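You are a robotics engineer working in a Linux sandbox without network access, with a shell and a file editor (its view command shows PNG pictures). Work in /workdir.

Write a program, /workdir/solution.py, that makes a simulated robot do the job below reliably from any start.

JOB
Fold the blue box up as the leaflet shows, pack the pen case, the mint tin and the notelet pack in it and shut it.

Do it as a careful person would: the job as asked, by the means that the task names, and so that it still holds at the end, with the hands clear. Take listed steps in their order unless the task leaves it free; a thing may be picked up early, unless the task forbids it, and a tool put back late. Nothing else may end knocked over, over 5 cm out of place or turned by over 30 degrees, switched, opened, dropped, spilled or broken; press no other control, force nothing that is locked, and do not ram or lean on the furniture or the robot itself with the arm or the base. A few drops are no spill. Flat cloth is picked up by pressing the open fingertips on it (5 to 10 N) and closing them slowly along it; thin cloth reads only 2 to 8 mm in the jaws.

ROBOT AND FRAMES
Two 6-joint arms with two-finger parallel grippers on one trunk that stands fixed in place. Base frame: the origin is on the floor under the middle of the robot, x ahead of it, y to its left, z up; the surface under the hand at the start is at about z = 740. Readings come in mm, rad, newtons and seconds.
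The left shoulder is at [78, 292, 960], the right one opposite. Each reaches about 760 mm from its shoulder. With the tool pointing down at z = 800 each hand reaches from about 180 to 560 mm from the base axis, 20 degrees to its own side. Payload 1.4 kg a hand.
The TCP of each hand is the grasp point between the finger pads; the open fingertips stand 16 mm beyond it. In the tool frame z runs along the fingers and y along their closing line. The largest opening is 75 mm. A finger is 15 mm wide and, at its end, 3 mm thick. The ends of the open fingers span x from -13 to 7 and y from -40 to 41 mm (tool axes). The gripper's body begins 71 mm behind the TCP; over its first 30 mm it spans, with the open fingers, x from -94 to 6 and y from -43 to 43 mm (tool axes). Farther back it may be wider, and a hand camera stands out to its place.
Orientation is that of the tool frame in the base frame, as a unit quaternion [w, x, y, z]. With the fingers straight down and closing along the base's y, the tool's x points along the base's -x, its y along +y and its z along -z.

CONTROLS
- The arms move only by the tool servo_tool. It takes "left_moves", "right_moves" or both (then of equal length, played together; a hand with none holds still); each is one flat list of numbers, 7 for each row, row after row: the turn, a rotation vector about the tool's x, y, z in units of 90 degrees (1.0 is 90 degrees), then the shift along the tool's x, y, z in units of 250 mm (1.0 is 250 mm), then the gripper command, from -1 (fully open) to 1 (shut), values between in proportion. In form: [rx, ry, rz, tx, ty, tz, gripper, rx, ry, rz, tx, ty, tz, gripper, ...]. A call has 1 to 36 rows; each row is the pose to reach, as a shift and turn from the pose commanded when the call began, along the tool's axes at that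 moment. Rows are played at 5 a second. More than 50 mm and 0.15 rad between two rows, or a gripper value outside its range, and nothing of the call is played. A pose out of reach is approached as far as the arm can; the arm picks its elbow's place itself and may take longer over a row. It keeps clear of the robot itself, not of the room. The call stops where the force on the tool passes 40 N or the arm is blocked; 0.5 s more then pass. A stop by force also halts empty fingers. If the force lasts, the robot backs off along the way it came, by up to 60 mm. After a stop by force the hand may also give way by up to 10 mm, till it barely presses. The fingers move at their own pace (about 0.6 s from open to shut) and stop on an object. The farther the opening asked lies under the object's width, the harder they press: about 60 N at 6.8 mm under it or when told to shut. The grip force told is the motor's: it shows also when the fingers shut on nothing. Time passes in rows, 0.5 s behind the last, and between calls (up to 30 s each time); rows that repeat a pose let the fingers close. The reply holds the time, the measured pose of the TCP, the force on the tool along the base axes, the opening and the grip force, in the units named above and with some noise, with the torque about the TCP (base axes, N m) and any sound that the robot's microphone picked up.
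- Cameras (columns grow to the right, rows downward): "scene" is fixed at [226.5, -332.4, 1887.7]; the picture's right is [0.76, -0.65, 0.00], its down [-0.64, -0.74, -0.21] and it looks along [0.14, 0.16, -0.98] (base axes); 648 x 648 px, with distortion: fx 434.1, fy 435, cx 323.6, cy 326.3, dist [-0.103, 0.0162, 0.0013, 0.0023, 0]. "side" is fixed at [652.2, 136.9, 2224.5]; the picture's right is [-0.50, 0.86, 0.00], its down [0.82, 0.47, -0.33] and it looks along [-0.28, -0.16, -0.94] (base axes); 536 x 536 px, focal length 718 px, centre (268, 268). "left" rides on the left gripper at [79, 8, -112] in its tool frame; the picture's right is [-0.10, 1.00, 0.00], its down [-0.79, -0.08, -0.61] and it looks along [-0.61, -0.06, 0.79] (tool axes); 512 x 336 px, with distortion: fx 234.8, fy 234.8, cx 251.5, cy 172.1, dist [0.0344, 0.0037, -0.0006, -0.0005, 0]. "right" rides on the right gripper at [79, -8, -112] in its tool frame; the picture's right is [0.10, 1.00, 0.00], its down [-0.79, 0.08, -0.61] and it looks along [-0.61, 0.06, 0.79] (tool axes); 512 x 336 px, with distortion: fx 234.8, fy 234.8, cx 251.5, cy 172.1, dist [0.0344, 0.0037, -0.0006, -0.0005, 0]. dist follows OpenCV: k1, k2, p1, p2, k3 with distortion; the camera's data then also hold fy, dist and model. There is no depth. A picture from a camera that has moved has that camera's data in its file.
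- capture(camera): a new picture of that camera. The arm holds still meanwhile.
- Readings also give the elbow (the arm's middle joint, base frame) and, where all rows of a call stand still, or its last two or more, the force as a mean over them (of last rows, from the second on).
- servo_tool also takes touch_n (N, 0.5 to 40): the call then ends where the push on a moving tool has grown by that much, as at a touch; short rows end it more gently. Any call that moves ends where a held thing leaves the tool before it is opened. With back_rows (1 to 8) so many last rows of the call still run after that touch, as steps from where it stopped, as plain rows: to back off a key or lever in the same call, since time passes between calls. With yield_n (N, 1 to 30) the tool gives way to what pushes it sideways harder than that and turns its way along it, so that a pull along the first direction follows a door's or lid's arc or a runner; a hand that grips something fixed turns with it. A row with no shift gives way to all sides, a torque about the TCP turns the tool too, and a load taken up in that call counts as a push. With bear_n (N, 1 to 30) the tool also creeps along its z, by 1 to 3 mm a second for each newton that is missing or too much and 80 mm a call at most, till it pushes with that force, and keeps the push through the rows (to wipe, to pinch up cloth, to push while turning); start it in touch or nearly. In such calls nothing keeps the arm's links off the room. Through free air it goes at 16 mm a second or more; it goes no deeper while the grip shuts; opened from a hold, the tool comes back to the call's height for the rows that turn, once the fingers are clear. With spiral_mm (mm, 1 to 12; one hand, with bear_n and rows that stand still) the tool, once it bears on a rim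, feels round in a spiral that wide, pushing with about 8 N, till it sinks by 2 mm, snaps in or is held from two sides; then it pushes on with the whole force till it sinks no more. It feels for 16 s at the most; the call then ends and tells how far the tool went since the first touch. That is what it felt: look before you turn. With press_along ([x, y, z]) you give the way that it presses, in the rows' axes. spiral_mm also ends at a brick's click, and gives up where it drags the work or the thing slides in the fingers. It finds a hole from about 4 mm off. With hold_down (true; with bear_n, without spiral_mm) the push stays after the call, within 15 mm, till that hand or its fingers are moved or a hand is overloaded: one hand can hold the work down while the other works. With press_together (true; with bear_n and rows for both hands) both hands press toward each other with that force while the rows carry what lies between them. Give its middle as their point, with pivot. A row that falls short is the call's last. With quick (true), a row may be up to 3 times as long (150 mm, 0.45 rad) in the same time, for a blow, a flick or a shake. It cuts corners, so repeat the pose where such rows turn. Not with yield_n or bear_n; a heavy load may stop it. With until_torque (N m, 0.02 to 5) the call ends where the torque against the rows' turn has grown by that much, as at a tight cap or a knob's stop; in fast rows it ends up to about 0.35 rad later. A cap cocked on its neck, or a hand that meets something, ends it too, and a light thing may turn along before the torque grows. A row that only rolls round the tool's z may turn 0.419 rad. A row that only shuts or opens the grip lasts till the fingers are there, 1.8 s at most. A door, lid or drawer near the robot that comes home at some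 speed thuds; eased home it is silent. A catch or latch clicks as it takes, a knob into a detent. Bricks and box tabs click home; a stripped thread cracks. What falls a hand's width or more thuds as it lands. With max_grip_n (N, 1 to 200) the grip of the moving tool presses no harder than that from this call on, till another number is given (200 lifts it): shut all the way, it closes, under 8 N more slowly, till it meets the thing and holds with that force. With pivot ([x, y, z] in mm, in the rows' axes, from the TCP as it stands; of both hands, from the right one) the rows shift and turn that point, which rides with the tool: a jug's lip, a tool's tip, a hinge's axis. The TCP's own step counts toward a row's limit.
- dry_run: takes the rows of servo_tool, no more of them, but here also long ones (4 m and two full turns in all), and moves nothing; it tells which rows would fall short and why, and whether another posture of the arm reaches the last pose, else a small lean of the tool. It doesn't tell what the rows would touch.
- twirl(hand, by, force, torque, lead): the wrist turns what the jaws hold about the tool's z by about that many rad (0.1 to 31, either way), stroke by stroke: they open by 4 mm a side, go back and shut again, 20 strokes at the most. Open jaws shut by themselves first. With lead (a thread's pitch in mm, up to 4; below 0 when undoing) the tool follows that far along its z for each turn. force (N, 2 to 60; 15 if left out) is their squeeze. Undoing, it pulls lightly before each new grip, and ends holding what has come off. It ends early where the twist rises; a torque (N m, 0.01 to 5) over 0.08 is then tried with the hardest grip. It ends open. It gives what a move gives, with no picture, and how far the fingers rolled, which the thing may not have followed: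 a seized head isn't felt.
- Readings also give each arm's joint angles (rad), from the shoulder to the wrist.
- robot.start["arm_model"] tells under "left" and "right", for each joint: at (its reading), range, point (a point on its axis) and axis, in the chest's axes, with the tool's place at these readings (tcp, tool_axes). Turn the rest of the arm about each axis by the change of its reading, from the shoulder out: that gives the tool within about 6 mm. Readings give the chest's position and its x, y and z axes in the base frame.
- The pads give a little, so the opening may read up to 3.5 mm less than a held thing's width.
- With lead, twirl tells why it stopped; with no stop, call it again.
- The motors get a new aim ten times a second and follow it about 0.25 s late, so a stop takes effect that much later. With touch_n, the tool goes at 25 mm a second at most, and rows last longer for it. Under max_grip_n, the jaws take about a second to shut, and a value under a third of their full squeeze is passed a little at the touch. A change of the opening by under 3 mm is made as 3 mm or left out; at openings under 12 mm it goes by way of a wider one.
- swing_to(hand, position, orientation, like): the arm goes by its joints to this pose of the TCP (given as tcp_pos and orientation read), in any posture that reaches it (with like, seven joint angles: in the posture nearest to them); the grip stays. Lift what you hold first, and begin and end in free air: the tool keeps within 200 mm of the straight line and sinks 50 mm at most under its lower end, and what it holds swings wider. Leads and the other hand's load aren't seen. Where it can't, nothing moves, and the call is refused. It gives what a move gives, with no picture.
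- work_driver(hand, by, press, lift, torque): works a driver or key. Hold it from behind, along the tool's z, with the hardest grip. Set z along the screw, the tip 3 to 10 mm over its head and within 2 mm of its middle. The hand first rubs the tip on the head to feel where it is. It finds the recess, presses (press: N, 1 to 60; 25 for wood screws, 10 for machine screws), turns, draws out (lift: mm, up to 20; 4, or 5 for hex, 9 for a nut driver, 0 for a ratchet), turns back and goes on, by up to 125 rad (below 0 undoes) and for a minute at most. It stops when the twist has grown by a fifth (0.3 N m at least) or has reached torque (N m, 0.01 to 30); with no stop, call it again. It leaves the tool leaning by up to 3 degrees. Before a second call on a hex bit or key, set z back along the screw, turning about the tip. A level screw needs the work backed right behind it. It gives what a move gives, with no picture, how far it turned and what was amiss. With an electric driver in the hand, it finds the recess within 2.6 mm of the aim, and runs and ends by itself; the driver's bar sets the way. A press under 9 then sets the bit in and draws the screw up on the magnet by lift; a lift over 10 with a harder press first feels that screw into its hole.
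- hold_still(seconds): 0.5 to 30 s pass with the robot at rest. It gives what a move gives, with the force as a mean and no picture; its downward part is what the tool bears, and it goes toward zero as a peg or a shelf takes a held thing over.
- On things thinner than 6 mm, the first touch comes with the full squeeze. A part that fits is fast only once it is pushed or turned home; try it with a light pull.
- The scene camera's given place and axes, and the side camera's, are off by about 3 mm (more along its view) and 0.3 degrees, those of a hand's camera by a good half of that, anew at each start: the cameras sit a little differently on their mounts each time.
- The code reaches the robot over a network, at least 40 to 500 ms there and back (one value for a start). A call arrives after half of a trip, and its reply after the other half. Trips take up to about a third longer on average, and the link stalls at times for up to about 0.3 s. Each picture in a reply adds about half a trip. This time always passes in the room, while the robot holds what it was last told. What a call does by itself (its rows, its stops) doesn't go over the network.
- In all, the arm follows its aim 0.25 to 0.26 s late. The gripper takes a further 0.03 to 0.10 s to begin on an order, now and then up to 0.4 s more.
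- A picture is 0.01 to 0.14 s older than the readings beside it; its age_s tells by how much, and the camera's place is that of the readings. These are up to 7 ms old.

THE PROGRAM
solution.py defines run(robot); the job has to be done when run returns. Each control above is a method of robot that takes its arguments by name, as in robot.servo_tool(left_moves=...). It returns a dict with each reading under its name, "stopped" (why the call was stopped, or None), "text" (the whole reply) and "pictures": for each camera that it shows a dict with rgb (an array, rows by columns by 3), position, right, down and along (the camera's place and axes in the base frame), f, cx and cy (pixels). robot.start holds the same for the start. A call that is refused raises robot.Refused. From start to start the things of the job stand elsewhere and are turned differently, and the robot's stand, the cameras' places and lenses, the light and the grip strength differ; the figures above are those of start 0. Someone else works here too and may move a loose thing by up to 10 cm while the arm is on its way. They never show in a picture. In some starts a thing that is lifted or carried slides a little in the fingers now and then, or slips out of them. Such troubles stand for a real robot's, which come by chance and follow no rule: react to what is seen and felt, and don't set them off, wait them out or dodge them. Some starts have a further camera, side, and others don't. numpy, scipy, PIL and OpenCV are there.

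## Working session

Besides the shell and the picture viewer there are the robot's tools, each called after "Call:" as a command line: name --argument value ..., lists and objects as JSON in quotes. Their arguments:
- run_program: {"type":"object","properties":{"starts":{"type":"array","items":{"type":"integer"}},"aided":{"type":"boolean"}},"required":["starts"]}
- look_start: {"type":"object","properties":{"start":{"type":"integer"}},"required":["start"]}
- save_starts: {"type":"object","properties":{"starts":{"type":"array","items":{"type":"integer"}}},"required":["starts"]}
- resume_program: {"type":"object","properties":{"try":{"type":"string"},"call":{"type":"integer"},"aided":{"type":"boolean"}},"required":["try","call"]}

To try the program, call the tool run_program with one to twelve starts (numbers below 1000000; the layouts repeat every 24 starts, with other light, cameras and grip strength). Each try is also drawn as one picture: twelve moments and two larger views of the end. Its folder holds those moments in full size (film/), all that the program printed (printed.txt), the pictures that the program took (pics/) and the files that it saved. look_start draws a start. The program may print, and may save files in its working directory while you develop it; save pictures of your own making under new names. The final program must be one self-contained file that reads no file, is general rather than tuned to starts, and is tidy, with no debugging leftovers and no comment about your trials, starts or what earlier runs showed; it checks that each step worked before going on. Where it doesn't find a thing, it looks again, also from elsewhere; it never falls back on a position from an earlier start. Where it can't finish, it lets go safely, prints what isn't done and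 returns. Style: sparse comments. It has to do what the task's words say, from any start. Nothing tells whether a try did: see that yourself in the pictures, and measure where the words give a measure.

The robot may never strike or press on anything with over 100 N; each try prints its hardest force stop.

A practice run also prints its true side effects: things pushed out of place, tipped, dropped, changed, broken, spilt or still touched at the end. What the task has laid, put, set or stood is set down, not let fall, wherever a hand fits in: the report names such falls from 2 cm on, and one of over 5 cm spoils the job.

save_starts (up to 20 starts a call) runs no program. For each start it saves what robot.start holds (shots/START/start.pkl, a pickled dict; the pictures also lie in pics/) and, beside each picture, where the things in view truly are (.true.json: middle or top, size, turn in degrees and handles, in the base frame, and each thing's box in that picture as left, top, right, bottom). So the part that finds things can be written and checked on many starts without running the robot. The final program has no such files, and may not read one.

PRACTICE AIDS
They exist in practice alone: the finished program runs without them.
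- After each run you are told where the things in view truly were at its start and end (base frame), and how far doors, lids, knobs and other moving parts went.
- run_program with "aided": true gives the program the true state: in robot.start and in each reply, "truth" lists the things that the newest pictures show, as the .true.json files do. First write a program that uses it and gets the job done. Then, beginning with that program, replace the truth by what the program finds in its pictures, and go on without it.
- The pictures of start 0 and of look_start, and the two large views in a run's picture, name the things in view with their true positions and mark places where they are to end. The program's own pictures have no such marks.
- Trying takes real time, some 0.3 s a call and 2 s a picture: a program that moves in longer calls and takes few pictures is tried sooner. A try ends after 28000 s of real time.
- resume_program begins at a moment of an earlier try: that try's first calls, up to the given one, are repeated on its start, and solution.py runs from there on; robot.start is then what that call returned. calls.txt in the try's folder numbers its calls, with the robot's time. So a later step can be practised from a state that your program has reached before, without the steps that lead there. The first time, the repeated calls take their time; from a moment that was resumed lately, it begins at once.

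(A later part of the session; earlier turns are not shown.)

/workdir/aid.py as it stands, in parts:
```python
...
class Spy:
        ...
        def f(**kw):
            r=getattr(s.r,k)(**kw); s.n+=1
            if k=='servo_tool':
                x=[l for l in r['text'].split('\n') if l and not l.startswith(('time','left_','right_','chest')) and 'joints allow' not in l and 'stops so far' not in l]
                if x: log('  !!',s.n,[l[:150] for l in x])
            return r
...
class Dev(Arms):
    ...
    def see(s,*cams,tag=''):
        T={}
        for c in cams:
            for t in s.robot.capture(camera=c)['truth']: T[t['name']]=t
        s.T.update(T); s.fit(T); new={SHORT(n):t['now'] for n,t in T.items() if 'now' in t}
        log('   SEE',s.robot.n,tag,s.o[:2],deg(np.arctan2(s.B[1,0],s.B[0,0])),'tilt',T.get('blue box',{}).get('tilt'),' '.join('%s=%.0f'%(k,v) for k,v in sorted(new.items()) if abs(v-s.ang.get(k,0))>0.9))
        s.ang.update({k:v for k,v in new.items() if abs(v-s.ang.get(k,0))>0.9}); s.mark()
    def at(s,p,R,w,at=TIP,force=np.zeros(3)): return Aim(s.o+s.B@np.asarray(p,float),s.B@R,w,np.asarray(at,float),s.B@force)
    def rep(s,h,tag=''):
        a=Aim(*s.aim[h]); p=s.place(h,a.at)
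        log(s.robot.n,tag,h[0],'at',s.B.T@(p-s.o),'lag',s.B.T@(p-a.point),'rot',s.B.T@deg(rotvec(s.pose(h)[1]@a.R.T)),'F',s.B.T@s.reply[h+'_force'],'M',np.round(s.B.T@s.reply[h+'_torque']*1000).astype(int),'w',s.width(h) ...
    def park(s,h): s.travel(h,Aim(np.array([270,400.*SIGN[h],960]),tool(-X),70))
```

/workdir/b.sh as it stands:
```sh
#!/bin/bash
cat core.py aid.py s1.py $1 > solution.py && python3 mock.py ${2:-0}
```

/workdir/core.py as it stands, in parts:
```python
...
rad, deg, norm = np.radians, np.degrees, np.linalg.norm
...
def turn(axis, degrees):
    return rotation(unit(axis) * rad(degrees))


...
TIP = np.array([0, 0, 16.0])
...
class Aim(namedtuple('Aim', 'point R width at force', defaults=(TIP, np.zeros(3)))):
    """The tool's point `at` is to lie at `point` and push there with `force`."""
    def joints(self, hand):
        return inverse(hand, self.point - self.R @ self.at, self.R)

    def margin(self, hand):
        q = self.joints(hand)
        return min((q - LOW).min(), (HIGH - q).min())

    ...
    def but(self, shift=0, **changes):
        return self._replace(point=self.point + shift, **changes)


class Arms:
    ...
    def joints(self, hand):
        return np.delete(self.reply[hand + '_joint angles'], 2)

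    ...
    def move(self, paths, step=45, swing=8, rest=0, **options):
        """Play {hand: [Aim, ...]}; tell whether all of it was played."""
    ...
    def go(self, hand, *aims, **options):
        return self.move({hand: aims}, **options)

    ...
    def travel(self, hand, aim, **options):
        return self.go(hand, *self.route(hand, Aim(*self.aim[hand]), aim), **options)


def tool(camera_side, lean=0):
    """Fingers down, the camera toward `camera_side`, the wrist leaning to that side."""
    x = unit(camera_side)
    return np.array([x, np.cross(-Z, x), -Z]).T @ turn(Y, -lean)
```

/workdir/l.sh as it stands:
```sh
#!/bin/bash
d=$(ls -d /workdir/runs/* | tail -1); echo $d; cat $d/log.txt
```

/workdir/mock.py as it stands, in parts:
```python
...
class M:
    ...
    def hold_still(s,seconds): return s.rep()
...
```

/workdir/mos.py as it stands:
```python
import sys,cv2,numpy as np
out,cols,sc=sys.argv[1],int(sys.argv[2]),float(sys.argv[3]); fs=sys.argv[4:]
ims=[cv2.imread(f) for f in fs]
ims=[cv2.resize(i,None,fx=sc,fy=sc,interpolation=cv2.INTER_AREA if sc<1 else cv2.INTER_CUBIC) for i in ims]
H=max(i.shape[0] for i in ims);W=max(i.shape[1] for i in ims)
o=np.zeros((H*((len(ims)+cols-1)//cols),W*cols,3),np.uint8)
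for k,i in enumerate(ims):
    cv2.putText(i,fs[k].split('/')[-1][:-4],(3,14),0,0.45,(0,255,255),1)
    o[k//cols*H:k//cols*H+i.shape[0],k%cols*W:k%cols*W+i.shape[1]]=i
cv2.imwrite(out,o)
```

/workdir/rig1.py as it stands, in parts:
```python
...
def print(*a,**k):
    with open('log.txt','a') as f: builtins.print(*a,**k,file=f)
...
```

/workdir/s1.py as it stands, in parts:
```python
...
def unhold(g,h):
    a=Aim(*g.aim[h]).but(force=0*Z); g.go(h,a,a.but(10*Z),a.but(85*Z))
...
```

```bash
cd /workdir && ./l.sh
```

```text
/workdir/runs/030_start0
   SEE 299  [360.   7.] 164.9 tilt 0 IW=9 WT=88
   SEE 302  [359.5   6.4] 164.7 tilt 0 FW=14 IW=1 WT=51
   SEE 306  [359.    6.4] 164.8 tilt 0 
307  l at [  17.2 -168.     7.9] lag [-2.8 -3.   3.9] rot [-0.3  0.7  0.2] F [ 1.  -0.   0.6] M [-50 -45 -30] w 70.4 0.0
   SEE 308  [359.    6.4] 164.8 tilt 0 
309  l at [  23.4 -136.3    5.2] lag [3.4 5.7 2.2] rot [ 1.4 -0.6 -0.6] F [-3.  -1.9 -1.6] M [-69 -50   0] w 70.4 0.1
   SEE 310  [359.    6.4] 164.8 tilt 0 
311  l at [  20.2 -132.5   15.2] lag [ 0.2  9.5 12.2] rot [ 3.3 -0.3 -0.3] F [0.5 2.6 4.1] M [ 60 -67 -10] w 49.0 0.0
   SEE 312  [359.    6.4] 164.8 tilt 0 
314  l at [  14.7 -100.1   55.8] lag [-5.3  2.4  1.4] rot [ 1.1  1.3 -0. ] F [ 3.4 -4.4 -0.9] M [-55 -25 -10] w 2.2 31.5
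   SEE 315  [359.    6.4] 164.8 tilt 1 FW=75 IW=-4 WT=29
   SEE 318  [359.    6.4] 164.8 tilt 0 FW=34 IW=0 WT=46
320  l at [ 21.5 -90.4  39.3] lag [1.5 2.6 1.3] rot [ 0.3 -0.5 -0.7] F [-2.5 -3.5 -1.9] M [-109  -19  -40] w 74.9 1.8
   SEE 321  [359.    6.4] 164.8 tilt 0 FW=88 LFE=90 RFE=89
322 (38, 36, 60) l at [ 21.9 -88.7  39.7] lag [1.9 4.3 1.7] rot [ 0.1 -0.3 -0.4] F [-0.8 -2.7  0.1] M [-92  -4  50] w 61.8 2.2
   SEE 323  [359.    6.2] 164.9 tilt 0 FW=90 LFE=92 RFE=92
324 (38, 34, 42) l at [ 21.  -85.1  46.8] lag [1.  7.9 8.8] rot [ 2.  -0.2 -0.7] F [-1.5 -5.2  6.6] M [-474   28 -120] w 55.0 23.6
   SEE 325  [359.    6.2] 164.9 tilt 0 WT=42
326 (38, 15, 39) l at [ 20.8 -81.9  49.8] lag [ 0.8 11.1 11.8] rot [ 3.3 -0.1 -0.9] F [ 3.4 -4.9 10.1] M [-274   19  -80] w 50.2 27.7
   SEE 327  [359.    6.2] 164.9 tilt 0 LFE=94 RFE=94 WT=57
328 (38, 0, 38) l at [ 21.  -80.8  48.3] lag [ 1.  12.2 10.3] rot [ 3.1 -0.  -0.9] F [-1.4 -1.7  7.3] M [ -92 -273   50] w 50.2 27.7
   SEE 329  [359.    6.2] 164.9 tilt 0 IW=5 LFE=95 WT=68
330 (26, 0, 38) l at [ 21.8 -80.4  46.7] lag [ 1.8 12.6 20.7] rot [ 2.8 -0.2 -0.9] F [ 5.9 -4.9 19.3] M [-414 -194   10] w 50.2 28.2
   SEE 331  [359.    6.2] 164.9 tilt 0 
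332 (18, 0, 38) l at [ 21.6 -80.4  46. ] lag [ 1.6 12.6 28. ] rot [ 2.6 -0.1 -1. ] F [ 7.5 -4.8 22.8] M [-564  -59   30] w 50.6 29.5
   SEE 333  [359.    6.2] 164.9 tilt 0 WT=68
334 shut l at [ 20.3 -95.9  39.1] lag [ 0.3 -2.9 21.1] rot [-0.9 -0.3 -0.6] F [ 2.5 -0.4 15.8] M [-121 -167  -20] w 50.6 23.5
   SEE 335  [359.    6.2] 164.9 tilt 0 FW=58 IW=11 LFE=88 LS=90 RFE=88 RS=90 WT=99
336 shut l at [ 21.  -96.6  38. ] lag [ 1.  -3.6 20. ] rot [-0.9 -0.2 -0.6] F [ 1.3 -1.  16.3] M [-114 -155  -30] w 49.9 58.2
   SEE 337  [359.    6.2] 164.9 tilt 0 
   SEE 341  [358.6   4. ] 164.9 tilt 13 BW=14 FW=56 IW=8 LS=86 RS=87 WT=87
```

```bash
cd /workdir && cat > e21.py <<'EOF'
def run(robot):
    g=Dev(robot,resume=('030_start0',321)); h='left'; R0=tool(X,15); sy=np.sign(R0[1,1])
    def B(v,z,t,w,F=np.zeros(3),cmd=None): return g.at([20,v,z],turn(X,t)@R0,w if cmd is None else cmd,[6,-sy*w/2,16],F)
    g.go(h,B(-93,38,65,75,4*Y),B(-93,38,65,42,4*Y),step=6)
    for z,t,w,f,fy in((38,56,42,2,5),(38,40,38,5,5),(38,22,35,8,4),(36,0,30,8,4),(24,0,30,8,4),(14,0,30,6,4)):
        g.go(h,B(-93,z,t,w,fy*Y-f*Z),step=6); g.rep(h,(z,t,w)); g.see('right')
    g.go(h,B(-93,14,0,10,2*Y-3*Z,0),rest=2,max_grip_n=22); g.rep(h,'shut'); g.see('right')
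    g.go(h,B(-93,14,0,10,-3*Z,0),rest=2,max_grip_n=200); g.rep(h,'shut'); g.see('right')
    g.go(h,B(-93,14,0,10),B(-103,14,0,30),rest=2); g.go(h,B(-103,100,0,30)); g.see('right',h)
EOF
./b.sh e21.py
```

```text
mock ok 11
```

Call:
resume_program --try "030_start0" --call 321 --aided true

```text
start 0: the program ran to its end; ended at 761 s after 21 calls; force stops 0; side effects: welcome is still touched; picture: runs/031_start0/film.png
truly, at the start (base frame, mm): blue box middle [401.0, -12.0, 741.0], turned 161.0 degrees; pen case middle [265.0, -463.0, 750.0], turned 86.0 degrees; blue box inside top [400.0, -13.0, 743.0], turned 161.0 degrees; mint tin middle [258.0, 321.0, 750.0], turned -10.0 degrees; notelet pack middle [460.0, 296.0, 749.0], turned -165.0 degrees; blue box right front ear middle [324.0, 138.0, 741.0], turned to -0.0 degrees (shut 90.0, open 0.0); blue box wall top middle [447.0, 124.0, 741.0], turned to -0.0 degrees (shut 90.0, open 0.0); blue box inner wall middle [455.0, 149.0, 741.0], turned to 0.0 degrees (shut 90.0, open 0.0); blue box front wall middle [438.0, 98.0, 741.0], turned to -0.0 degrees (shut 90.0, open 0.0); blue box right side middle [287.0, 27.0, 741.0], turned to 0.0 degrees (shut 90.0, open 0.0); blue box right back ear middle [250.0, -83.0, 741.0], turned to 0.0 degrees (shut 90.0, open 0.0); blue box back wall middle [364.0, -122.0, 741.0], turned to -0.0 degrees (shut 90.0, open 0.0); blue box right lid wing middle [223.0, -194.0, 741.0], turned to 0.0 degrees (shut 90.0, open 0.0); blue box left front ear middle [553.0, 61.0, 741.0], turned to -0.0 degrees (shut 90.0, open 0.0); blue box lid middle [329.0, -226.0, 741.0], turned to 0.0 degrees (shut 90.0, open 0.0); blue box left side middle [515.0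, -50.0, 741.0], turned to 0.0 degrees (shut 90.0, open 0.0)
truly, at the end (base frame, mm): blue box middle [359.0, 6.0, 741.0], turned 165.0 degrees; pen case middle [265.0, -463.0, 750.0], turned 86.0 degrees; blue box inside top [359.0, 4.0, 743.0], turned 165.0 degrees; mint tin middle [258.0, 321.0, 750.0], turned -10.0 degrees; notelet pack middle [460.0, 296.0, 749.0], turned -165.0 degrees; blue box back wall middle [329.0, -106.0, 742.0], turned to 0.3 degrees (shut 90.0, open 0.0); blue box inner wall middle [385.0, 102.0, 799.0], turned to 38.8 degrees (shut 90.0, open 0.0); blue box right back ear middle [267.0, -63.0, 767.0], turned to 85.8 degrees (shut 90.0, open 0.0); blue box left back ear middle [404.0, -100.0, 767.0], turned to 85.2 degrees (shut 90.0, open 0.0); blue box wall top middle [390.0, 122.0, 783.0], turned to 56.3 degrees (shut 90.0, open 0.0); blue box front wall middle [387.0, 109.0, 761.0], turned to 52.1 degrees (shut 90.0, open 0.0); blue box right front ear middle [316.0, 110.0, 767.0], turned to 88.2 degrees (shut 90.0, open 0.0); blue box right side middle [265.0, 32.0, 766.0], turned to 86.9 degrees (shut 90.0, open 0.0); blue box left front ear middle [449.0, 74.0, 768.0], turned to 87.7 degrees (shut 90.0, open 0.0); blue box left side middle [454.0, -19.0, 766.0], turned to 85.8 degrees (shut 90.0, open 0.0); blue box lid middle [300.0, -212.0, 742.0], turned to -0.3 degrees (shut 90.0, open 0.0)
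truly, parts that move: blue box right front ear turns from 90 (shut) to 0 (open) degrees: -0 at the start, -0 to 94.6 on the way, 88.2 at the end; blue box wall top turns from 90 (shut) to 0 (open) degrees: -0 at the start, -0 to 100.6 on the way, 56.3 at the end; blue box inner wall turns from 90 (shut) to 0 (open) degrees: 0 at the start, -4.1 to 76.2 on the way, 38.8 at the end; blue box front wall turns from 90 (shut) to 0 (open) degrees: -0 at the start, -0 to 90.7 on the way, 52.1 at the end; blue box right side turns from 90 (shut) to 0 (open) degrees: 0 at the start, 0 to 90.6 on the way, 86.9 at the end; blue box right back ear turns from 90 (shut) to 0 (open) degrees: 0 at the start, 0 to 85.9 on the way, 85.8 at the end; blue box back wall turns from 90 (shut) to 0 (open) degrees: -0 at the start, -0.5 to 0.7 on the way, 0.3 at the end; blue box right lid wing turns from 90 (shut) to 0 (open) degrees: 0 at the start, 0 to 0 on the way, 0 at the end
```

```bash
cd /workdir && ./l.sh
```

```text
/workdir/runs/031_start0
323 (38, 56, 42) l at [ 22.1 -90.   37.8] lag [ 2.1  3.  -0.2] rot [ 1.3 -0.7 -0.4] F [-1.2 -2.9  0.6] M [-49  28 -40] w 42.2 0.0
   SEE 324  [359.    6.2] 164.9 tilt 0 FW=91 LFE=93 RFE=92
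325 (38, 40, 38) l at [ 21.2 -89.7  34.8] lag [ 1.2  3.3 -3.2] rot [ 0.5 -0.2 -0.5] F [ 0.8 -3.4  0.2] M [ 62  38 -20] w 39.4 1.2
   SEE 326  [359.    6.2] 164.9 tilt 0 IW=3 LFE=95 RFE=94 WT=66
327 (38, 22, 35) l at [ 22.1 -89.5  32.8] lag [ 2.1  3.5 -5.2] rot [ 1.4 -0.7 -0.5] F [ 2.1 -2.4  2.3] M [113  41 -20] w 36.5 0.2
   SEE 328  [359.    6.2] 164.9 tilt 0 IW=8 LFE=96 LS=89 RS=89 WT=86
329 (36, 0, 30) l at [ 22.8 -88.2  35.5] lag [ 2.8  4.8 -0.5] rot [ 1.8 -0.8 -0.1] F [ 2.  -4.5  6.8] M [ 20 -36 -40] w 30.1 6.9
   SEE 330  [359.    6.2] 164.9 tilt 0 IW=18 LFE=93 LS=91 RS=91 WT=98
331 (24, 0, 30) l at [ 22.6 -89.1  31.2] lag [2.6 3.9 7.2] rot [ 1.4 -1.  -0. ] F [ 1.8 -4.2 12. ] M [  12 -121   10] w 29.1 2.6
   SEE 332  [359.    6.2] 164.9 tilt 0 IW=27
333 (14, 0, 30) l at [ 21.2 -89.1  23.6] lag [1.2 3.9 9.6] rot [ 1.4 -0.7 -0.1] F [ 2.2 -3.9 10. ] M [-144  -80  -30] w 29.4 5.1
   SEE 334  [359.    6.2] 164.9 tilt 0 IW=38 RFE=93
335 shut l at [ 20.3 -85.   20.9] lag [0.3 8.  6.9] rot [ 0.9 -0.1 -0.5] F [-1.9  0.8  2.8] M [  70 -105  -20] w 19.8 13.3
   SEE 336  [359.    6.2] 164.9 tilt 0 IW=59 LFE=92 RFE=92 WT=97
337 shut l at [ 19.9 -88.1  21. ] lag [-0.1  4.9  7. ] rot [ 1.9 -0.4  0.3] F [ 2.1 -1.5  7.7] M [710  16  60] w 16.0 55.6
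   SEE 338  [359.    6.2] 164.9 tilt 0 FW=89 IW=76 LFE=90 LS=89 RFE=90 RS=89 WT=87
   SEE 342  [359.    6.2] 164.9 tilt 0 FW=52 IW=39 LFE=88 LS=86 RFE=88 RS=87 WT=56
```

```bash
cd /workdir && cat > e22.py <<'EOF'
def run(robot):
    g=Dev(robot,resume=('031_start0',338)); h='left'; R0=tool(X,15); sy=np.sign(R0[1,1])
    def B(v,z,t,w,F=np.zeros(3),cmd=None): return g.at([20,v,z],turn(X,t)@R0,w if cmd is None else cmd,[6,-sy*w/2,16],F)
    g.go(h,B(-93,14,0,26,2*Y-5*Z),B(-93,5,0,28,2*Y-10*Z),step=5,rest=1); g.rep(h); g.see('right')
    g.go(h,B(-93,5,0,12,-10*Z,0),rest=3); g.rep(h); g.see('right')
    for t,f in((-8,5),(0,-5),(6,-8),(-8,0),(0,-8),(0,10),(-15,10)):
        g.go(h,B(-93,6,t,10,-f*Z,0),rest=1); g.rep(h,(t,f)); g.see('right')
    g.go(h,B(-93,6,0,10,-3*Z,0),B(-93,6,0,12),rest=2); g.rep(h); g.see('right')
    g.go(h,B(-103,14,0,30),rest=2); g.go(h,B(-103,100,0,30)); g.see('right',h)
EOF
./b.sh e22.py
```

```text
mock ok 12
```

Call:
resume_program --try "031_start0" --call 338 --aided true

```text
start 0: the program ran to its end; ended at 778 s after 24 calls; force stops 0; side effects: welcome is still touched; picture: runs/032_start0/film.png
truly, at the start (base frame, mm): blue box middle [401.0, -12.0, 741.0], turned 161.0 degrees; pen case middle [265.0, -463.0, 750.0], turned 86.0 degrees; blue box inside top [400.0, -13.0, 743.0], turned 161.0 degrees; mint tin middle [258.0, 321.0, 750.0], turned -10.0 degrees; notelet pack middle [460.0, 296.0, 749.0], turned -165.0 degrees; blue box right front ear middle [324.0, 138.0, 741.0], turned to -0.0 degrees (shut 90.0, open 0.0); blue box wall top middle [447.0, 124.0, 741.0], turned to -0.0 degrees (shut 90.0, open 0.0); blue box inner wall middle [455.0, 149.0, 741.0], turned to 0.0 degrees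 (shut 90.0, open 0.0); blue box front wall middle [438.0, 98.0, 741.0], turned to -0.0 degrees (shut 90.0, open 0.0); blue box right side middle [287.0, 27.0, 741.0], turned to 0.0 degrees (shut 90.0, open 0.0); blue box right back ear middle [250.0, -83.0, 741.0], turned to 0.0 degrees (shut 90.0, open 0.0); blue box back wall middle [364.0, -122.0, 741.0], turned to -0.0 degrees (shut 90.0, open 0.0); blue box right lid wing middle [223.0, -194.0, 741.0], turned to 0.0 degrees (shut 90.0, open 0.0); blue box left front ear middle [553.0, 61.0, 741.0], turned to -0.0 degrees (shut 90.0, open 0.0); blue box lid middle [329.0, -226.0, 741.0], turned to 0.0 degrees (shut 90.0, open 0.0); blue box left side middle [515.0, -50.0, 741.0], turned to 0.0 degrees (shut 90.0, open 0.0)
truly, at the end (base frame, mm): blue box middle [359.0, 7.0, 741.0], turned 165.0 degrees; pen case middle [265.0, -463.0, 750.0], turned 86.0 degrees; blue box inside top [359.0, 6.0, 743.0], turned 165.0 degrees; mint tin middle [258.0, 321.0, 750.0], turned -10.0 degrees; notelet pack middle [460.0, 296.0, 749.0], turned -165.0 degrees; blue box back wall middle [329.0, -105.0, 742.0], turned to 0.2 degrees (shut 90.0, open 0.0); blue box wall top middle [382.0, 93.0, 790.0], turned to 76.5 degrees (shut 90.0, open 0.0); blue box right back ear middle [268.0, -62.0, 766.0], turned to 85.8 degrees (shut 90.0, open 0.0); blue box left back ear middle [404.0, -98.0, 766.0], turned to 85.2 degrees (shut 90.0, open 0.0); blue box inner wall middle [381.0, 89.0, 767.0], turned to 102.4 degrees (shut 90.0, open 0.0); blue box front wall middle [383.0, 96.0, 766.0], turned to 89.6 degrees (shut 90.0, open 0.0); blue box right front ear middle [317.0, 110.0, 766.0], turned to 89.6 degrees (shut 90.0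, open 0.0); blue box right side middle [266.0, 32.0, 766.0], turned to 88.6 degrees (shut 90.0, open 0.0); blue box left front ear middle [448.0, 75.0, 766.0], turned to 89.6 degrees (shut 90.0, open 0.0); blue box left side middle [453.0, -18.0, 766.0], turned to 88.6 degrees (shut 90.0, open 0.0); blue box lid middle [301.0, -211.0, 742.0], turned to -0.2 degrees (shut 90.0, open 0.0)
truly, parts that move: blue box right front ear turns from 90 (shut) to 0 (open) degrees: -0 at the start, -0 to 94.6 on the way, 89.6 at the end; blue box wall top turns from 90 (shut) to 0 (open) degrees: -0 at the start, -0 to 98.6 on the way, 76.5 at the end; blue box inner wall turns from 90 (shut) to 0 (open) degrees: 0 at the start, 0 to 110.1 on the way, 102.4 at the end; blue box front wall turns from 90 (shut) to 0 (open) degrees: -0 at the start, -0 to 90.7 on the way, 89.6 at the end; blue box right side turns from 90 (shut) to 0 (open) degrees: 0 at the start, 0 to 90.6 on the way, 88.6 at the end; blue box right back ear turns from 90 (shut) to 0 (open) degrees: 0 at the start, 0 to 85.8 on the way, 85.8 at the end; blue box back wall turns from 90 (shut) to 0 (open) degrees: -0 at the start, -0 to 3 on the way, 0.2 at the end; blue box right lid wing turns from 90 (shut) to 0 (open) degrees: 0 at the start, 0 to 0.4 on the way, 0.4 at the end
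```

```bash
cd /workdir && ./l.sh
```

```text
/workdir/runs/032_start0
339  l at [ 24.2 -91.4  -0.3] lag [ 4.2  1.6 -5.3] rot [ 0.8 -1.  -0. ] F [-0.  -1.9  6.3] M [36 20 40] w 26.6 1.9
   SEE 340  [359.    6.2] 164.9 tilt 0 IW=64 WT=94
341  l at [ 23.3 -93.4   0.7] lag [ 3.3 -0.4 -4.3] rot [ 0.  -0.7  0.3] F [-1.3  0.8  5.6] M [-112 -123  -20] w 8.3 47.6
   SEE 342  [359.    6.2] 164.9 tilt 0 FW=90 IW=109 WT=71
343 (-8, 5) l at [ 23.3 -91.2   5.5] lag [ 3.3  1.8 -0.5] rot [ 3.  -1.   0.9] F [-1.  -4.2  3.6] M [1247 -130  -60] w 9.0 51.3
   SEE 344  [359.   6.] 164.9 tilt 1 BW=1 IW=107 WT=73
345 (0, -5) l at [ 21.  -93.1   4.1] lag [ 1.  -0.1 -1.9] rot [-0.5 -0.4  0.1] F [-1.5  2.3 -4.3] M [-171 -171   70] w 8.3 47.6
   SEE 346  [359.   6.] 164.9 tilt 1 IW=109 WT=71
347 (6, -8) l at [ 22.5 -93.8   2. ] lag [ 2.5 -0.8 -4. ] rot [-2.7 -0.4 -0.6] F [-0.3  5.4 -8.8] M [-1146  -206   140] w 9.0 51.6
   SEE 348  [359.    7.6] 165.0 tilt 0 BW=0 IW=110 WT=70
349 (-8, 0) l at [ 22.7 -91.2  11.1] lag [2.7 1.8 5.1] rot [ 2.5 -0.7  0.4] F [ 1.1 -3.2  3.5] M [ 739 -403    0] w 8.6 49.2
   SEE 350  [359.    7.6] 165.3 tilt 3 BW=3 IW=106 WT=74
351 (0, -8) l at [ 20.8 -92.7   8.7] lag [0.8 0.3 2.7] rot [-1.1 -0.4  0. ] F [-1.2  1.8 -4.8] M [-331   79   70] w 8.6 48.5
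   SEE 352  [359.2   7.8] 165.0 tilt 2 BW=2 IW=108 WT=72
353 (0, 10) l at [ 23.7 -93.3   0.3] lag [ 3.7 -0.3 -5.7] rot [ 0.  -0.6  0.2] F [-1.2  1.3  6.7] M [ -80 -280   80] w 8.3 47.9
   SEE 354  [359.2   7.8] 165.0 tilt 0 BW=0
355 (-15, 10) l at [ 23.8 -91.    8.6] lag [3.8 2.  2.6] rot [ 6.5 -1.4  1.3] F [  7.6 -13.7  15.5] M [2914 1027 -460] w 10.2 60.1
   SEE 356  [359.2   7.4] 165.2 tilt 3 BW=3 IW=104 WT=76
357  l at [ 21.9 -94.2   2.8] lag [ 1.9 -1.2 -3.2] rot [-0.1 -0.8 -0.1] F [-0.   0.4 -0.6] M [ 30 -34 -10] w 12.2 0.0
   SEE 358  [359.4   7.2] 165.1 tilt 0 BW=0 IW=103
   SEE 362  [359.4   7.2] 165.1 tilt 0 
```

```bash
cd /workdir; tail -26 runs/032_start0/calls.txt | cut -c1-200; ls runs/032_start0/pics | tail -6; python3 mos.py v/a.png 2 1.3 $(ls runs/032_start0/pics/*.png | tail -2)
```

```text
337 757.4 s servo_tool
338 757.6 s capture
339 759.4 s servo_tool
340 759.7 s capture
341 761.2 s servo_tool
342 761.4 s capture
343 763.0 s servo_tool
344 763.2 s capture
345 764.6 s servo_tool
346 764.8 s capture
347 766.0 s servo_tool
348 766.1 s capture
349 767.7 s servo_tool
350 767.9 s capture
351 769.3 s servo_tool
352 769.5 s capture
353 770.9 s servo_tool
354 771.1 s capture
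355 772.5 s servo_tool
356 772.6 s capture
357 774.4 s servo_tool
358 774.6 s capture
359 776.0 s servo_tool
360 777.1 s servo_tool
361 777.3 s capture
362 777.5 s capture
411_right.json
411_right.png
414_right.json
414_right.png
415_left.json
415_left.png
```

View /workdir/v/a.png

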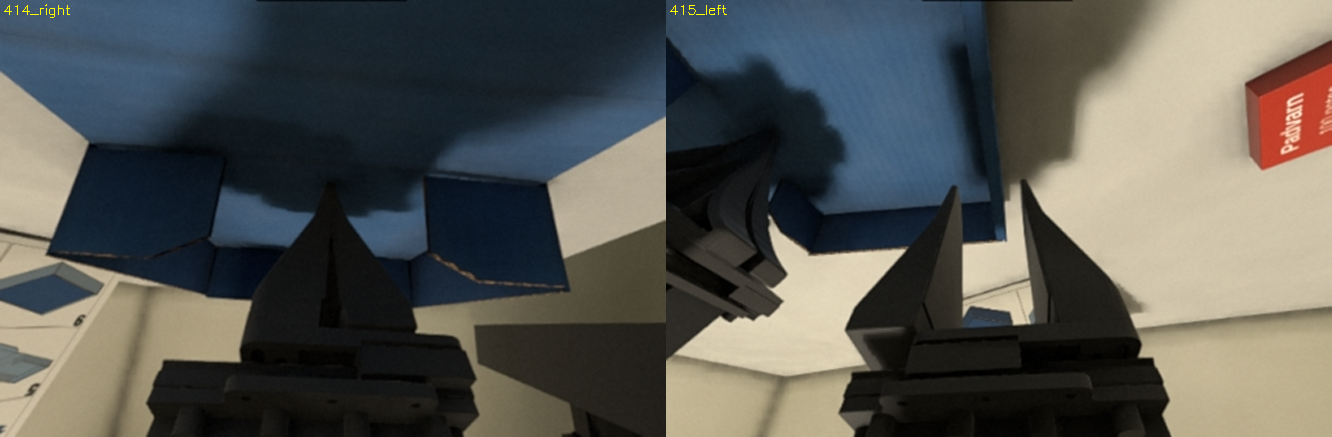

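```bash
cd /workdir && cat > s2.py <<'EOF'
class Frame(namedtuple('Frame', 'origin R')):
    def point(self, p): return self.origin + np.asarray(p, float) @ self.R.T
    def aim(self, p, R, width, at=TIP, force=np.zeros(3)):
        return Aim(self.point(p), self.R @ R, width, np.asarray(at, float), self.R @ force)
    def hinged(self, pivot, axis, degrees):
        T = turn(axis, degrees)
        return Frame(self.point(pivot - T @ pivot), self.R @ T)
def lidframe(f,bw,l): return f.hinged([0,91.6,1.5],X,bw).hinged([0,139.6,1.5],X,l)
def grab(f,w=0,z=14,F=np.zeros(3)): return f.aim([20,-88.2,z],tool(X,15),w,[6,0,16],F)
def flapaim(f,bw,l,a,w,r=18,lean=15):
    return lidframe(f,bw,l).hinged([0,312.7,1.5],X,a-90).aim([0,312.7,1.5+r],tool(X,lean),w,[6,0,16])
def wingaim(f,bw,l,s,a,w,back=0,lean=0):
    R=np.array([-s*X,np.cross(-Y,-s*X),-Y]).T@turn(Y,-lean)
    return lidframe(f,bw,l).hinged([s*92.1,0,1.5],-s*Y,a).aim(np.array([s*106,272,1.5])-back*R[:,2],R,w,[6,0,16])
EOF
cat > q1.py <<'EOF'
exec(open('core.py').read()); exec(open('s2.py').read())
import itertools
def F(x,y,yaw,z=740,pitch=0): return Frame(np.array([x,y,z]),turn(Z,yaw)).hinged([0,-93,0],X,pitch)
def best(name,fn,*grids):
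    r=[]
    for c in itertools.product(*grids):
        A=fn(*c); r.append((round(min(a.margin(h) for h,a in A)*57),c))
    r.sort(reverse=True); print(name,r[:12])
XS=(380,440,500); YS=(0,60,120,180); YA=(135,150,165,180)
best('raise',lambda x,y,a:[('left',grab(F(x,y,a,pitch=p))) for p in(0,25)]+[('right',flapaim(F(x,y,a,pitch=25),-3,-2,25,40,r)) for r in(18,60)]+[('right',flapaim(F(x,y,a),90,20,0,0)),('right',flapaim(F(x,y,a),50,5,0,0,60))],XS,YS,YA)
for s in(1,-1):
  best('wing%d'%s,lambda x,y,a,ln:[('left',grab(F(x,y,a)))]+[('right',wingaim(F(x,y,a),50,5,s,t,0,b,ln)) for t,b in((0,60),(0,0),(60,0),(125,0),(70,60))],XS,YS,YA,(0,-20))
best('flap',lambda x,y,a,e:[('left',grab(F(x,y,a)))]+[('right',flapaim(F(x,y,a),*t,0)) for t in((50,5,0),(e,0,135),(45,5,80))],XS,YS,YA,(10,))
EOF
python3 q1.py
```

```text
raise [(-14, (500, 60, 180)), (-14, (500, 0, 180)), (-15, (500, 180, 180)), (-15, (500, 120, 180)), (-18, (440, 180, 180)), (-18, (440, 120, 180)), (-18, (440, 60, 180)), (-18, (440, 0, 180)), (-20, (500, 180, 165)), (-20, (500, 120, 165)), (-20, (500, 60, 165)), (-20, (500, 0, 165))]
wing1 [(52, (440, 120, 135, 0)), (50, (440, 180, 135, 0)), (49, (380, 120, 135, 0)), (48, (380, 180, 135, 0)), (45, (380, 180, 150, 0)), (40, (500, 180, 135, 0)), (38, (440, 180, 150, 0)), (38, (440, 60, 135, 0)), (37, (380, 60, 135, 0)), (36, (500, 120, 135, 0)), (35, (440, 120, 150, 0)), (33, (380, 120, 150, 0))]
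wing-1 [(53, (380, 180, 150, 0)), (49, (440, 180, 150, 0)), (48, (380, 120, 150, 0)), (47, (440, 120, 150, 0)), (44, (440, 120, 135, 0)), (43, (500, 180, 150, 0)), (43, (440, 60, 150, 0)), (43, (380, 60, 150, 0)), (42, (500, 120, 150, 0)), (42, (440, 60, 135, 0)), (41, (440, 180, 135, 0)), (41, (380, 180, 165, 0))]
flap [(16, (380, 0, 180, 10)), (14, (440, 0, 180, 10)), (5, (500, 0, 180, 10)), (5, (380, 60, 180, 10)), (4, (380, 0, 165, 10)), (1, (440, 0, 165, 10)), (0, (440, 60, 180, 10)), (-6, (380, 60, 165, 10)), (-6, (380, 0, 150, 10)), (-7, (500, 0, 165, 10)), (-9, (440, 0, 150, 10)), (-9, (380, 120, 180, 10))]
```

```bash
cd /workdir && cat > q1.py <<'EOF'
exec(open('core.py').read()); exec(open('s2.py').read())
import itertools
np.set_printoptions(precision=0,suppress=True,linewidth=200)
def F(x,y,yaw,z=740,pitch=0): return Frame(np.array([x,y,z]),turn(Z,yaw)).hinged([0,-93,0],X,pitch)
for x,y,a in((420,60,175),(420,120,150),(380,0,180)):
  for h,m in [('left',grab(F(x,y,a,pitch=p))) for p in(0,25)]+[('right',flapaim(F(x,y,a,pitch=p),-3,-2,t,40,r)) for p,t in((25,25),(12,35)) for r in(18,60)]+[('right',flapaim(F(x,y,a),90,20,0,0)),('right',flapaim(F(x,y,a),50,5,0,0,60)),('right',flapaim(F(x,y,a),0,0,120,0))]:
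    print(h,deg(m.joints(h)),round(m.margin(h)*57))
  print()
EOF
python3 q1.py
```

```text
left [ 23.  34. 110.  22.  95.  18.] 65
left [ 10.  34. 117.  11.  67.  12.] 58
right [-11.  13. 114.  38.  45.   6.] 43
right [-17.  13. 107.  50.  44.  -1.] 38
right [-17.  27. 120.  24.  41.  -1.] 39
right [-22.  26. 114.  37.  40.  -9.] 38
right [ 48.  64.  14. 109. 114.  51.] -21
right [ -1.   7. 103.  49.  58.  15.] 39
right [ 24.  40. 106.  35. 123.  25.] 53

left [ 14.  38. 104.  24.  86. -16.] 64
left [  3.  48.  89.  41.  61. -23.] 47
right [ 19. -37. 158.  13.  75.  61.] 17
right [ 10. -45. 153.  29.  69.  55.] 22
right [  9. -16. 178. -27.  67.  56.] -3
right [ -3. -39. 175.   4.  58.  46.] 0
right [ 50.  67.  14. 117. 108.  80.] -29
right [ 30. -25. 132.  35.  87.  66.] 42
right [ 43.  41. 105.  59. 113.  74.] 29

left [ 35.  33. 112.  23.  99.  34.] 62
left [ 23.  28. 129.  -1.  74.  29.] 46
right [-22.  20. 105.  56.  43. -16.] 32
right [-26.  22.  95.  68.  43. -22.] 19
right [-27.  35. 107.  46.  41. -23.] 39
right [-31.  35.  99.  58.  41. -30.] 29
right [ 47.  60.  14. 110. 115.  45.] -22
right [-11.   9. 100.  61.  54.  -3.] 27
right [ 16.  32. 121.  19. 122.   9.] 53
```

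```bash
cd /workdir && sed -i 's/s1.py \$1/s1.py s2.py $1/' b.sh && cat > e23.py <<'EOF'
def F(x,y,yaw,z=740,pitch=0): return Frame(np.array([x,y,z]),turn(Z,yaw)).hinged([0,-93,0],X,pitch)
def run(robot):
    g=Dev(robot,resume=('032_start0',362)); h='left'
    unhold(g,'right'); g.park('right'); g.see(h)
    P=lambda z,F=0:g.at([0,-88+0.15*F,z],tool(-Y,0),0,TIP,-F*Z)
    g.travel(h,P(75)); g.go(h,P(54)); g.rep(h)
    for f in(8,16,24,32):
        g.go(h,P(51,f),step=5); g.rep(h,f); g.see(h)
    g.go(h,P(51),P(80)); g.see(h)
    f=Frame(g.o,g.B); g.travel(h,grab(f,34,80)); g.go(h,grab(f,34),grab(f),rest=2,step=20)
    c=(410,40,175); f=F(*c)
    g.go(h,grab(f),step=20); g.see(h); g.go(h,grab(F(*c,pitch=15)),swing=3); g.rep(h); g.see('right','side')
    def S(f,bw,l,t,v=305): 
        R=F(*c).R@turn(-X,t)@tool(X,10); return Aim(lidframe(f,bw,l).point([0,v,0]),R,75,np.array([6,np.sign(R[2,1])*-37.5,16]))
    g.travel('right',S(F(*c,pitch=5),0,0,50,385).but(90*Z)); g.go('right',S(F(*c,pitch=5),0,0,50,385).but(width=0),S(F(*c,pitch=5),0,0,50).but(width=0),step=25); g.see('right','side')
    g.move({'left':[grab(f,F=-4*Z)],'right':[S(f,15,0,50).but(width=0)]},swing=3); g.see('right')
    for bw,l,t in((35,5,50),(60,10,45),(80,14,45),(90,16,45)):
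        g.go('right',S(f,bw,l,t).but(width=0,at=TIP),step=25); g.rep('right'); g.see('side')
    g.robot.hold_still(seconds=6)
    g.go('right',*[S(f,bw,l,45).but(width=0,at=TIP) for bw,l in((70,8),(50,0),(40,0))],S(f,40,0,45,390).but(width=0,at=TIP),step=25); g.see('right','side')
    f=F(420,130,145); g.go(h,grab(f),step=20,swing=4); g.go(h,grab(f,F=-6*Z)); g.see(h,'right','side')
    bw,l=g.ang.get('BW',50),g.ang.get('L',0); f=Frame(g.o,g.B)
    if 'p' in vars(robot): bw=50; f=F(420,130,145)
    for s in(1,-1):
        W=lambda a,w,b=0:wingaim(f,bw,l,s,a,w,b)
        g.travel('right',W(0,36,100),max_grip_n=30); g.go('right',W(0,36),W(0,0),rest=2,step=25); g.rep('right'); g.see('right')
        g.go('right',*[W(a,0) for a in np.linspace(0,125,7)]); g.robot.hold_still(seconds=6); g.rep('right'); g.see('right')
        g.go('right',W(100,0),W(72,0),W(72,24),rest=2); g.go('right',W(72,24,100),step=25); g.see('right')
EOF
./b.sh e23.py
```

```text
mock ok 36
```

Call:
resume_program --try "032_start0" --call 362 --aided true

```text
start 0: the program crashed; ended at 834 s after 45 calls; force stops 0; side effects: welcome front is still touched; welcome inner is still touched; welcome flap is still touched; picture: runs/033_start0/film.png
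truly, at the start (base frame, mm): blue box middle [401.0, -12.0, 741.0], turned 161.0 degrees; pen case middle [265.0, -463.0, 750.0], turned 86.0 degrees; blue box inside top [400.0, -13.0, 743.0], turned 161.0 degrees; mint tin middle [258.0, 321.0, 750.0], turned -10.0 degrees; notelet pack middle [460.0, 296.0, 749.0], turned -165.0 degrees; blue box right front ear middle [324.0, 138.0, 741.0], turned to -0.0 degrees (shut 90.0, open 0.0); blue box wall top middle [447.0, 124.0, 741.0], turned to -0.0 degrees (shut 90.0, open 0.0); blue box inner wall middle [455.0, 149.0, 741.0], turned to 0.0 degrees (shut 90.0, open 0.0); blue box front wall middle [438.0, 98.0, 741.0], turned to -0.0 degrees (shut 90.0, open 0.0); blue box right side middle [287.0, 27.0, 741.0], turned to 0.0 degrees (shut 90.0, open 0.0); blue box right back ear middle [250.0, -83.0, 741.0], turned to 0.0 degrees (shut 90.0, open 0.0); blue box back wall middle [364.0, -122.0, 741.0], turned to -0.0 degrees (shut 90.0, open 0.0); blue box right lid wing middle [223.0, -194.0, 741.0], turned to 0.0 degrees (shut 90.0, open 0.0); blue box left front ear middle [553.0, 61.0, 741.0], turned to -0.0 degrees (shut 90.0, open 0.0); blue box lid middle [329.0, -226.0, 741.0], turned to 0.0 degrees (shut 90.0, open 0.0); blue box left side middle [515.0, -50.0, 741.0], turned to 0.0 degrees (shut 90.0, open 0.0)
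truly, at the end (base frame, mm): blue box middle [459.0, 22.0, 809.0], turned 165.0 degrees; pen case middle [265.0, -463.0, 750.0], turned 86.0 degrees; blue box inside top [458.0, 21.0, 811.0], turned 165.0 degrees; mint tin middle [258.0, 321.0, 750.0], turned -10.0 degrees; notelet pack middle [460.0, 296.0, 749.0], turned -165.0 degrees; blue box lid flap middle [367.0, -261.0, 956.0], turned to 10.8 degrees (shut 90.0, open 0.0); blue box front wall middle [485.0, 112.0, 799.0], turned to 90.4 degrees (shut 90.0, open 0.0); blue box inner wall middle [483.0, 106.0, 801.0], turned to 90.7 degrees (shut 90.0, open 0.0); blue box wall top middle [484.0, 118.0, 822.0], turned to 89.9 degrees (shut 90.0, open 0.0); blue box right front ear middle [419.0, 127.0, 794.0], turned to 89.9 degrees (shut 90.0, open 0.0); blue box lid middle [396.0, -174.0, 904.0], turned to -1.0 degrees (shut 90.0, open 0.0); blue box right side middle [366.0, 56.0, 823.0], turned to 89.2 degrees (shut 90.0, open 0.0); blue box right lid wing middle [289.0, -147.0, 896.0], turned to 0.4 degrees (shut 90.0, open 0.0); blue box left side middle [552.0, 5.0, 840.0], turned to 89.2 degrees (shut 90.0, open 0.0); blue box left lid wing middle [502.0, -205.0, 916.0], turned to 1.0 degrees (shut 90.0, open 0.0); blue box right back ear middle [367.0, -30.0, 858.0], turned to 87.4 degrees (shut 90.0, open 0.0)
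truly, parts that move: blue box right front ear turns from 90 (shut) to 0 (open) degrees: -0 at the start, -0 to 90 on the way, 89.9 at the end; blue box wall top turns from 90 (shut) to 0 (open) degrees: -0 at the start, -0 to 94.1 on the way, 89.9 at the end; blue box inner wall turns from 90 (shut) to 0 (open) degrees: 0 at the start, 0 to 110.1 on the way, 90.7 at the end; blue box front wall turns from 90 (shut) to 0 (open) degrees: -0 at the start, -0 to 90.6 on the way, 90.4 at the end; blue box right side turns from 90 (shut) to 0 (open) degrees: 0 at the start, 0 to 89.7 on the way, 89.2 at the end; blue box right back ear turns from 90 (shut) to 0 (open) degrees: 0 at the start, 0 to 88.9 on the way, 87.4 at the end; blue box back wall turns from 90 (shut) to 0 (open) degrees: -0 at the start, -2 to 90.5 on the way, 90.5 at the end; blue box right lid wing turns from 90 (shut) to 0 (open) degrees: 0 at the start, 0 to 0.4 on the way, 0.4 at the end
Traceback (most recent call last):
  File "solution.py", line 337, in run
    g.travel('right',W(0,36,100),max_grip_n=30); g.go('right',W(0,36),W(0,0),rest=2,step=25); g.rep('right'); g.see('right')
    ~~~~~~~~^^^^^^^^^^^^^^^^^^^^^^^^^^^^^^^^^^^
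  File "solution.py", line 186, in travel
    return self.go(hand, *self.route(hand, Aim(*self.aim[hand]), aim), **options)
           ~~~~~~~^^^^^^^^^^^^^^^^^^^^^^^^^^^^^^^^^^^^^^^^^^^^^^^^^^^^^^^^^^^^^^^
  File "solution.py", line 169, in go
    return self.move({hand: aims}, **options)
           ~~~~~~~~~^^^^^^^^^^^^^^^^^^^^^^^^^
  File "solution.py", line 228, in move
    s.aim={h:Aim(*v) for h,v in s.aim.items()}; return Arms.move(s,*a,**k)
                                                       ~~~~~~~~~^^^^^^^^^^
  File "solution.py", line 150, in move
    raise Failed('a pose is out of reach')
<run_path>.Failed: a pose is out of reach
```

```bash
cd /workdir && ./l.sh
```

```text
/workdir/runs/033_start0
   SEE 365  [359.6   7.2] 165.1 tilt 0 
367  l at [ -1.9 -88.8  55.7] lag [-1.9 -0.8  1.7] rot [-0.1  0.3  0.3] F [ 0.7 -0.2  2.3] M [-38 -52 -20] w 0.0 45.8
  !! 368 ['heard: click, click']
368 8 l at [  0.2 -87.6  49.5] lag [ 0.2 -0.8 -1.5] rot [ 0.3 -0.4  0.2] F [ 5.6 -2.   6.6] M [16 56 60] w 0.0 46.4
   SEE 369  [359.6   7.2] 165.1 tilt 0 IW=98 WT=81
370 16 l at [  1.3 -86.1  48.6] lag [ 1.3 -0.5 -2.4] rot [ 0.3 -0.5  0.1] F [-0.6 -1.9 14.4] M [ 54 -48 -20] w 0.0 46.3
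   SEE 371  [359.6   7.2] 165.1 tilt 0 
372 24 l at [  1.6 -85.9  46.8] lag [ 1.6 -1.5 -4.2] rot [ 0.3 -0.7  0. ] F [ 1.3 -2.  19.3] M [-24  14 -30] w 0.0 46.2
   SEE 373  [359.6   7.2] 165.1 tilt 0 IW=92 WT=88
374 32 l at [  3.8 -85.2  43.9] lag [ 3.8 -2.  -7.1] rot [ 0.3 -1.1  0.1] F [ 0.6 -2.7 27.9] M [146  -3 -30] w 0.0 45.7
   SEE 375  [359.6   7.2] 165.1 tilt 0 
   SEE 377  [359.6   7.2] 165.1 tilt 0 
   SEE 381  [407.2  39. ] 174.0 tilt 0 WT=88
382  l at [ 16.9 -95.3  16.2] lag [-1.9 -2.4  1.4] rot [-1.1  0.1  0.2] F [-1.2  1.3  3.1] M [-185 -150   10] w 8.6 60.1
   SEE 384  [411.2  43.8] 175.0 tilt 14 BW=-2
   SEE 388  [417.   54.9] 176.1 tilt 13 LF=23
   SEE 390  [413.6  50.1] 176.6 tilt 0 L=14 LF=14
391  r at [ 10.5 273.6 130.7] lag [ 0.5  4.8 -3.5] rot [1.  0.7 0.1] F [-2.3  0.6 -2. ] M [   2  140 -110] w 2.6 28.8
   SEE 392  [412.   40.4] 175.6 tilt 2 LF=3
393  r at [  6.4 185.7 190.6] lag [ 2.6 11.6 -7.4] rot [ 3.   0.9 -0.1] F [-0.9  3.3 -1.7] M [281 132 200] w 3.2 33.5
   SEE 394  [411.5  44.7] 175.5 tilt 0 L=7 LF=-17
395  r at [  5.3 103.3 215.5] lag [3.4 8.6 1.6] rot [ 1.6  1.2 -0. ] F [1.7 4.  0.6] M [242 109 220] w 4.8 31.2
   SEE 396  [411.9  47.9] 175.3 tilt 0 L=5 LF=-41 RBE=89
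397  r at [  4.5  62.4 216. ] lag [3.1 6.9 7.1] rot [0.5 1.2 0.4] F [3.6 3.5 2. ] M [325  77 210] w 5.1 34.2
   SEE 398  [412.  48.] 175.4 tilt 0 BW=90 L=8 LF=-55
   SEE 402  [413.  -12.3] 174.3 tilt 13 L=-1 LF=4 RBE=87 WT=90
   SEE 407  [458.8  20. ] 164.2 tilt 22 LF=11
```

```bash
cd /workdir && cat > e24.py <<'EOF'
def F(x,y,yaw,z=740,pitch=0): return Frame(np.array([x,y,z]),turn(Z,yaw)).hinged([0,-93,0],X,pitch)
def run(robot):
    g=Dev(robot,resume=('033_start0',384)); h='left'
    c=(410,40,175); f=F(*c)
    def S(f,bw,l,t,v=305): 
        R=F(*c).R@turn(-X,t)@tool(X,10); return Aim(lidframe(f,bw,l).point([0,v,0]),R,75,np.array([6,np.sign(R[2,1])*-37.5,16]))
    g.travel('right',S(F(*c,pitch=8),0,0,50,410).but(90*Z)); g.go('right',S(F(*c,pitch=8),0,0,50,410),S(F(*c,pitch=10),0,0,50),step=25); g.see('right','side')
    g.move({'left':[grab(f,F=-4*Z)],'right':[S(f,15,0,50)]},swing=3); g.see('right')
    for bw,l,t in((35,5,50),(60,10,45),(80,10,40),(90,10,35)):
        g.go('right',S(f,bw,l,t),step=25); g.rep('right'); g.see('side')
    g.robot.hold_still(seconds=6)
    g.go('right',*[S(f,bw,l,45) for bw,l in((70,8),(50,0),(40,0))],S(f,40,0,45,390),step=25); g.see('right','side')
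    f=F(420,130,145); g.go(h,grab(f),step=20,swing=4); g.go(h,grab(f,F=-6*Z)); g.see(h,'right','side','scene')
    bw,l=g.ang.get('BW',50),g.ang.get('L',0); f=Frame(g.o,g.B)
    if not 40<bw<60: bw=50
    if 'p' in vars(robot): bw=50; f=F(420,130,145)
    for s in(1,-1):
        W=lambda a,w,b=0:wingaim(f,bw,l,s,a,w,b)
        g.travel('right',W(0,36,100),max_grip_n=30); g.go('right',W(0,36),W(0,0),rest=2,step=25); g.rep('right'); g.see('right')
        g.go('right',*[W(a,0) for a in np.linspace(0,125,7)]); g.robot.hold_still(seconds=6); g.rep('right'); g.see('right')
        g.go('right',W(100,0),W(72,0),W(72,24),rest=2); g.go('right',W(72,24,100),step=25); g.see('right')
EOF
./b.sh e24.py
```

```text
mock ok 23
```

Call:
resume_program --try "033_start0" --call 384 --aided true

```text
start 0: the program ran to its end; ended at 884 s after 42 calls; force stops 0; side effects: welcome front is still touched; welcome inner is still touched; picture: runs/034_start0/film.png
truly, at the start (base frame, mm): blue box middle [401.0, -12.0, 741.0], turned 161.0 degrees; pen case middle [265.0, -463.0, 750.0], turned 86.0 degrees; blue box inside top [400.0, -13.0, 743.0], turned 161.0 degrees; mint tin middle [258.0, 321.0, 750.0], turned -10.0 degrees; notelet pack middle [460.0, 296.0, 749.0], turned -165.0 degrees; blue box right front ear middle [324.0, 138.0, 741.0], turned to -0.0 degrees (shut 90.0, open 0.0); blue box wall top middle [447.0, 124.0, 741.0], turned to -0.0 degrees (shut 90.0, open 0.0); blue box inner wall middle [455.0, 149.0, 741.0], turned to 0.0 degrees (shut 90.0, open 0.0); blue box front wall middle [438.0, 98.0, 741.0], turned to -0.0 degrees (shut 90.0, open 0.0); blue box right side middle [287.0, 27.0, 741.0], turned to 0.0 degrees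 (shut 90.0, open 0.0); blue box right back ear middle [250.0, -83.0, 741.0], turned to 0.0 degrees (shut 90.0, open 0.0); blue box back wall middle [364.0, -122.0, 741.0], turned to -0.0 degrees (shut 90.0, open 0.0); blue box right lid wing middle [223.0, -194.0, 741.0], turned to 0.0 degrees (shut 90.0, open 0.0); blue box left front ear middle [553.0, 61.0, 741.0], turned to -0.0 degrees (shut 90.0, open 0.0); blue box lid middle [329.0, -226.0, 741.0], turned to 0.0 degrees (shut 90.0, open 0.0); blue box left side middle [515.0, -50.0, 741.0], turned to 0.0 degrees (shut 90.0, open 0.0)
truly, at the end (base frame, mm): blue box middle [419.0, 127.0, 741.0], turned 145.0 degrees; pen case middle [265.0, -463.0, 750.0], turned 86.0 degrees; blue box inside top [418.0, 126.0, 743.0], turned 145.0 degrees; mint tin middle [258.0, 321.0, 750.0], turned -10.0 degrees; notelet pack middle [460.0, 296.0, 749.0], turned -165.0 degrees; blue box inner wall middle [468.0, 197.0, 766.0], turned to 91.8 degrees (shut 90.0, open 0.0); blue box front wall middle [472.0, 202.0, 766.0], turned to 89.5 degrees (shut 90.0, open 0.0); blue box wall top middle [470.0, 200.0, 790.0], turned to 88.8 degrees (shut 90.0, open 0.0); blue box right front ear middle [415.0, 238.0, 766.0], turned to 89.6 degrees (shut 90.0, open 0.0); blue box left front ear middle [525.0, 161.0, 766.0], turned to 89.6 degrees (shut 90.0, open 0.0); blue box right side middle [340.0, 183.0, 766.0], turned to 89.1 degrees (shut 90.0, open 0.0); blue box lid flap middle [255.0, -107.0, 884.0], turned to 1.2 degrees (shut 90.0, open 0.0); blue box left side middle [498.0, 72.0, 766.0], turned to 89.1 degrees (shut 90.0, open 0.0); blue box left lid wing middle [393.0, -102.0, 823.0], turned to 1.0 degrees (shut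 90.0, open 0.0); blue box right back ear middle [311.0, 94.0, 766.0], turned to 87.3 degrees (shut 90.0, open 0.0); blue box left back ear middle [425.0, 13.0, 766.0], turned to 85.8 degrees (shut 90.0, open 0.0)
truly, parts that move: blue box right front ear turns from 90 (shut) to 0 (open) degrees: -0 at the start, -0 to 90.6 on the way, 89.6 at the end; blue box wall top turns from 90 (shut) to 0 (open) degrees: -0 at the start, -0 to 88.9 on the way, 88.8 at the end; blue box inner wall turns from 90 (shut) to 0 (open) degrees: 0 at the start, 0 to 102.4 on the way, 91.8 at the end; blue box front wall turns from 90 (shut) to 0 (open) degrees: -0 at the start, -0 to 90.5 on the way, 89.5 at the end; blue box right side turns from 90 (shut) to 0 (open) degrees: 0 at the start, 0 to 89.2 on the way, 89.1 at the end; blue box right back ear turns from 90 (shut) to 0 (open) degrees: 0 at the start, 0 to 88.4 on the way, 87.3 at the end; blue box back wall turns from 90 (shut) to 0 (open) degrees: -0 at the start, -2 to 86.9 on the way, 36.6 at the end; blue box right lid wing turns from 90 (shut) to 0 (open) degrees: 0 at the start, 0 to 0.4 on the way, 0.4 at the end
```

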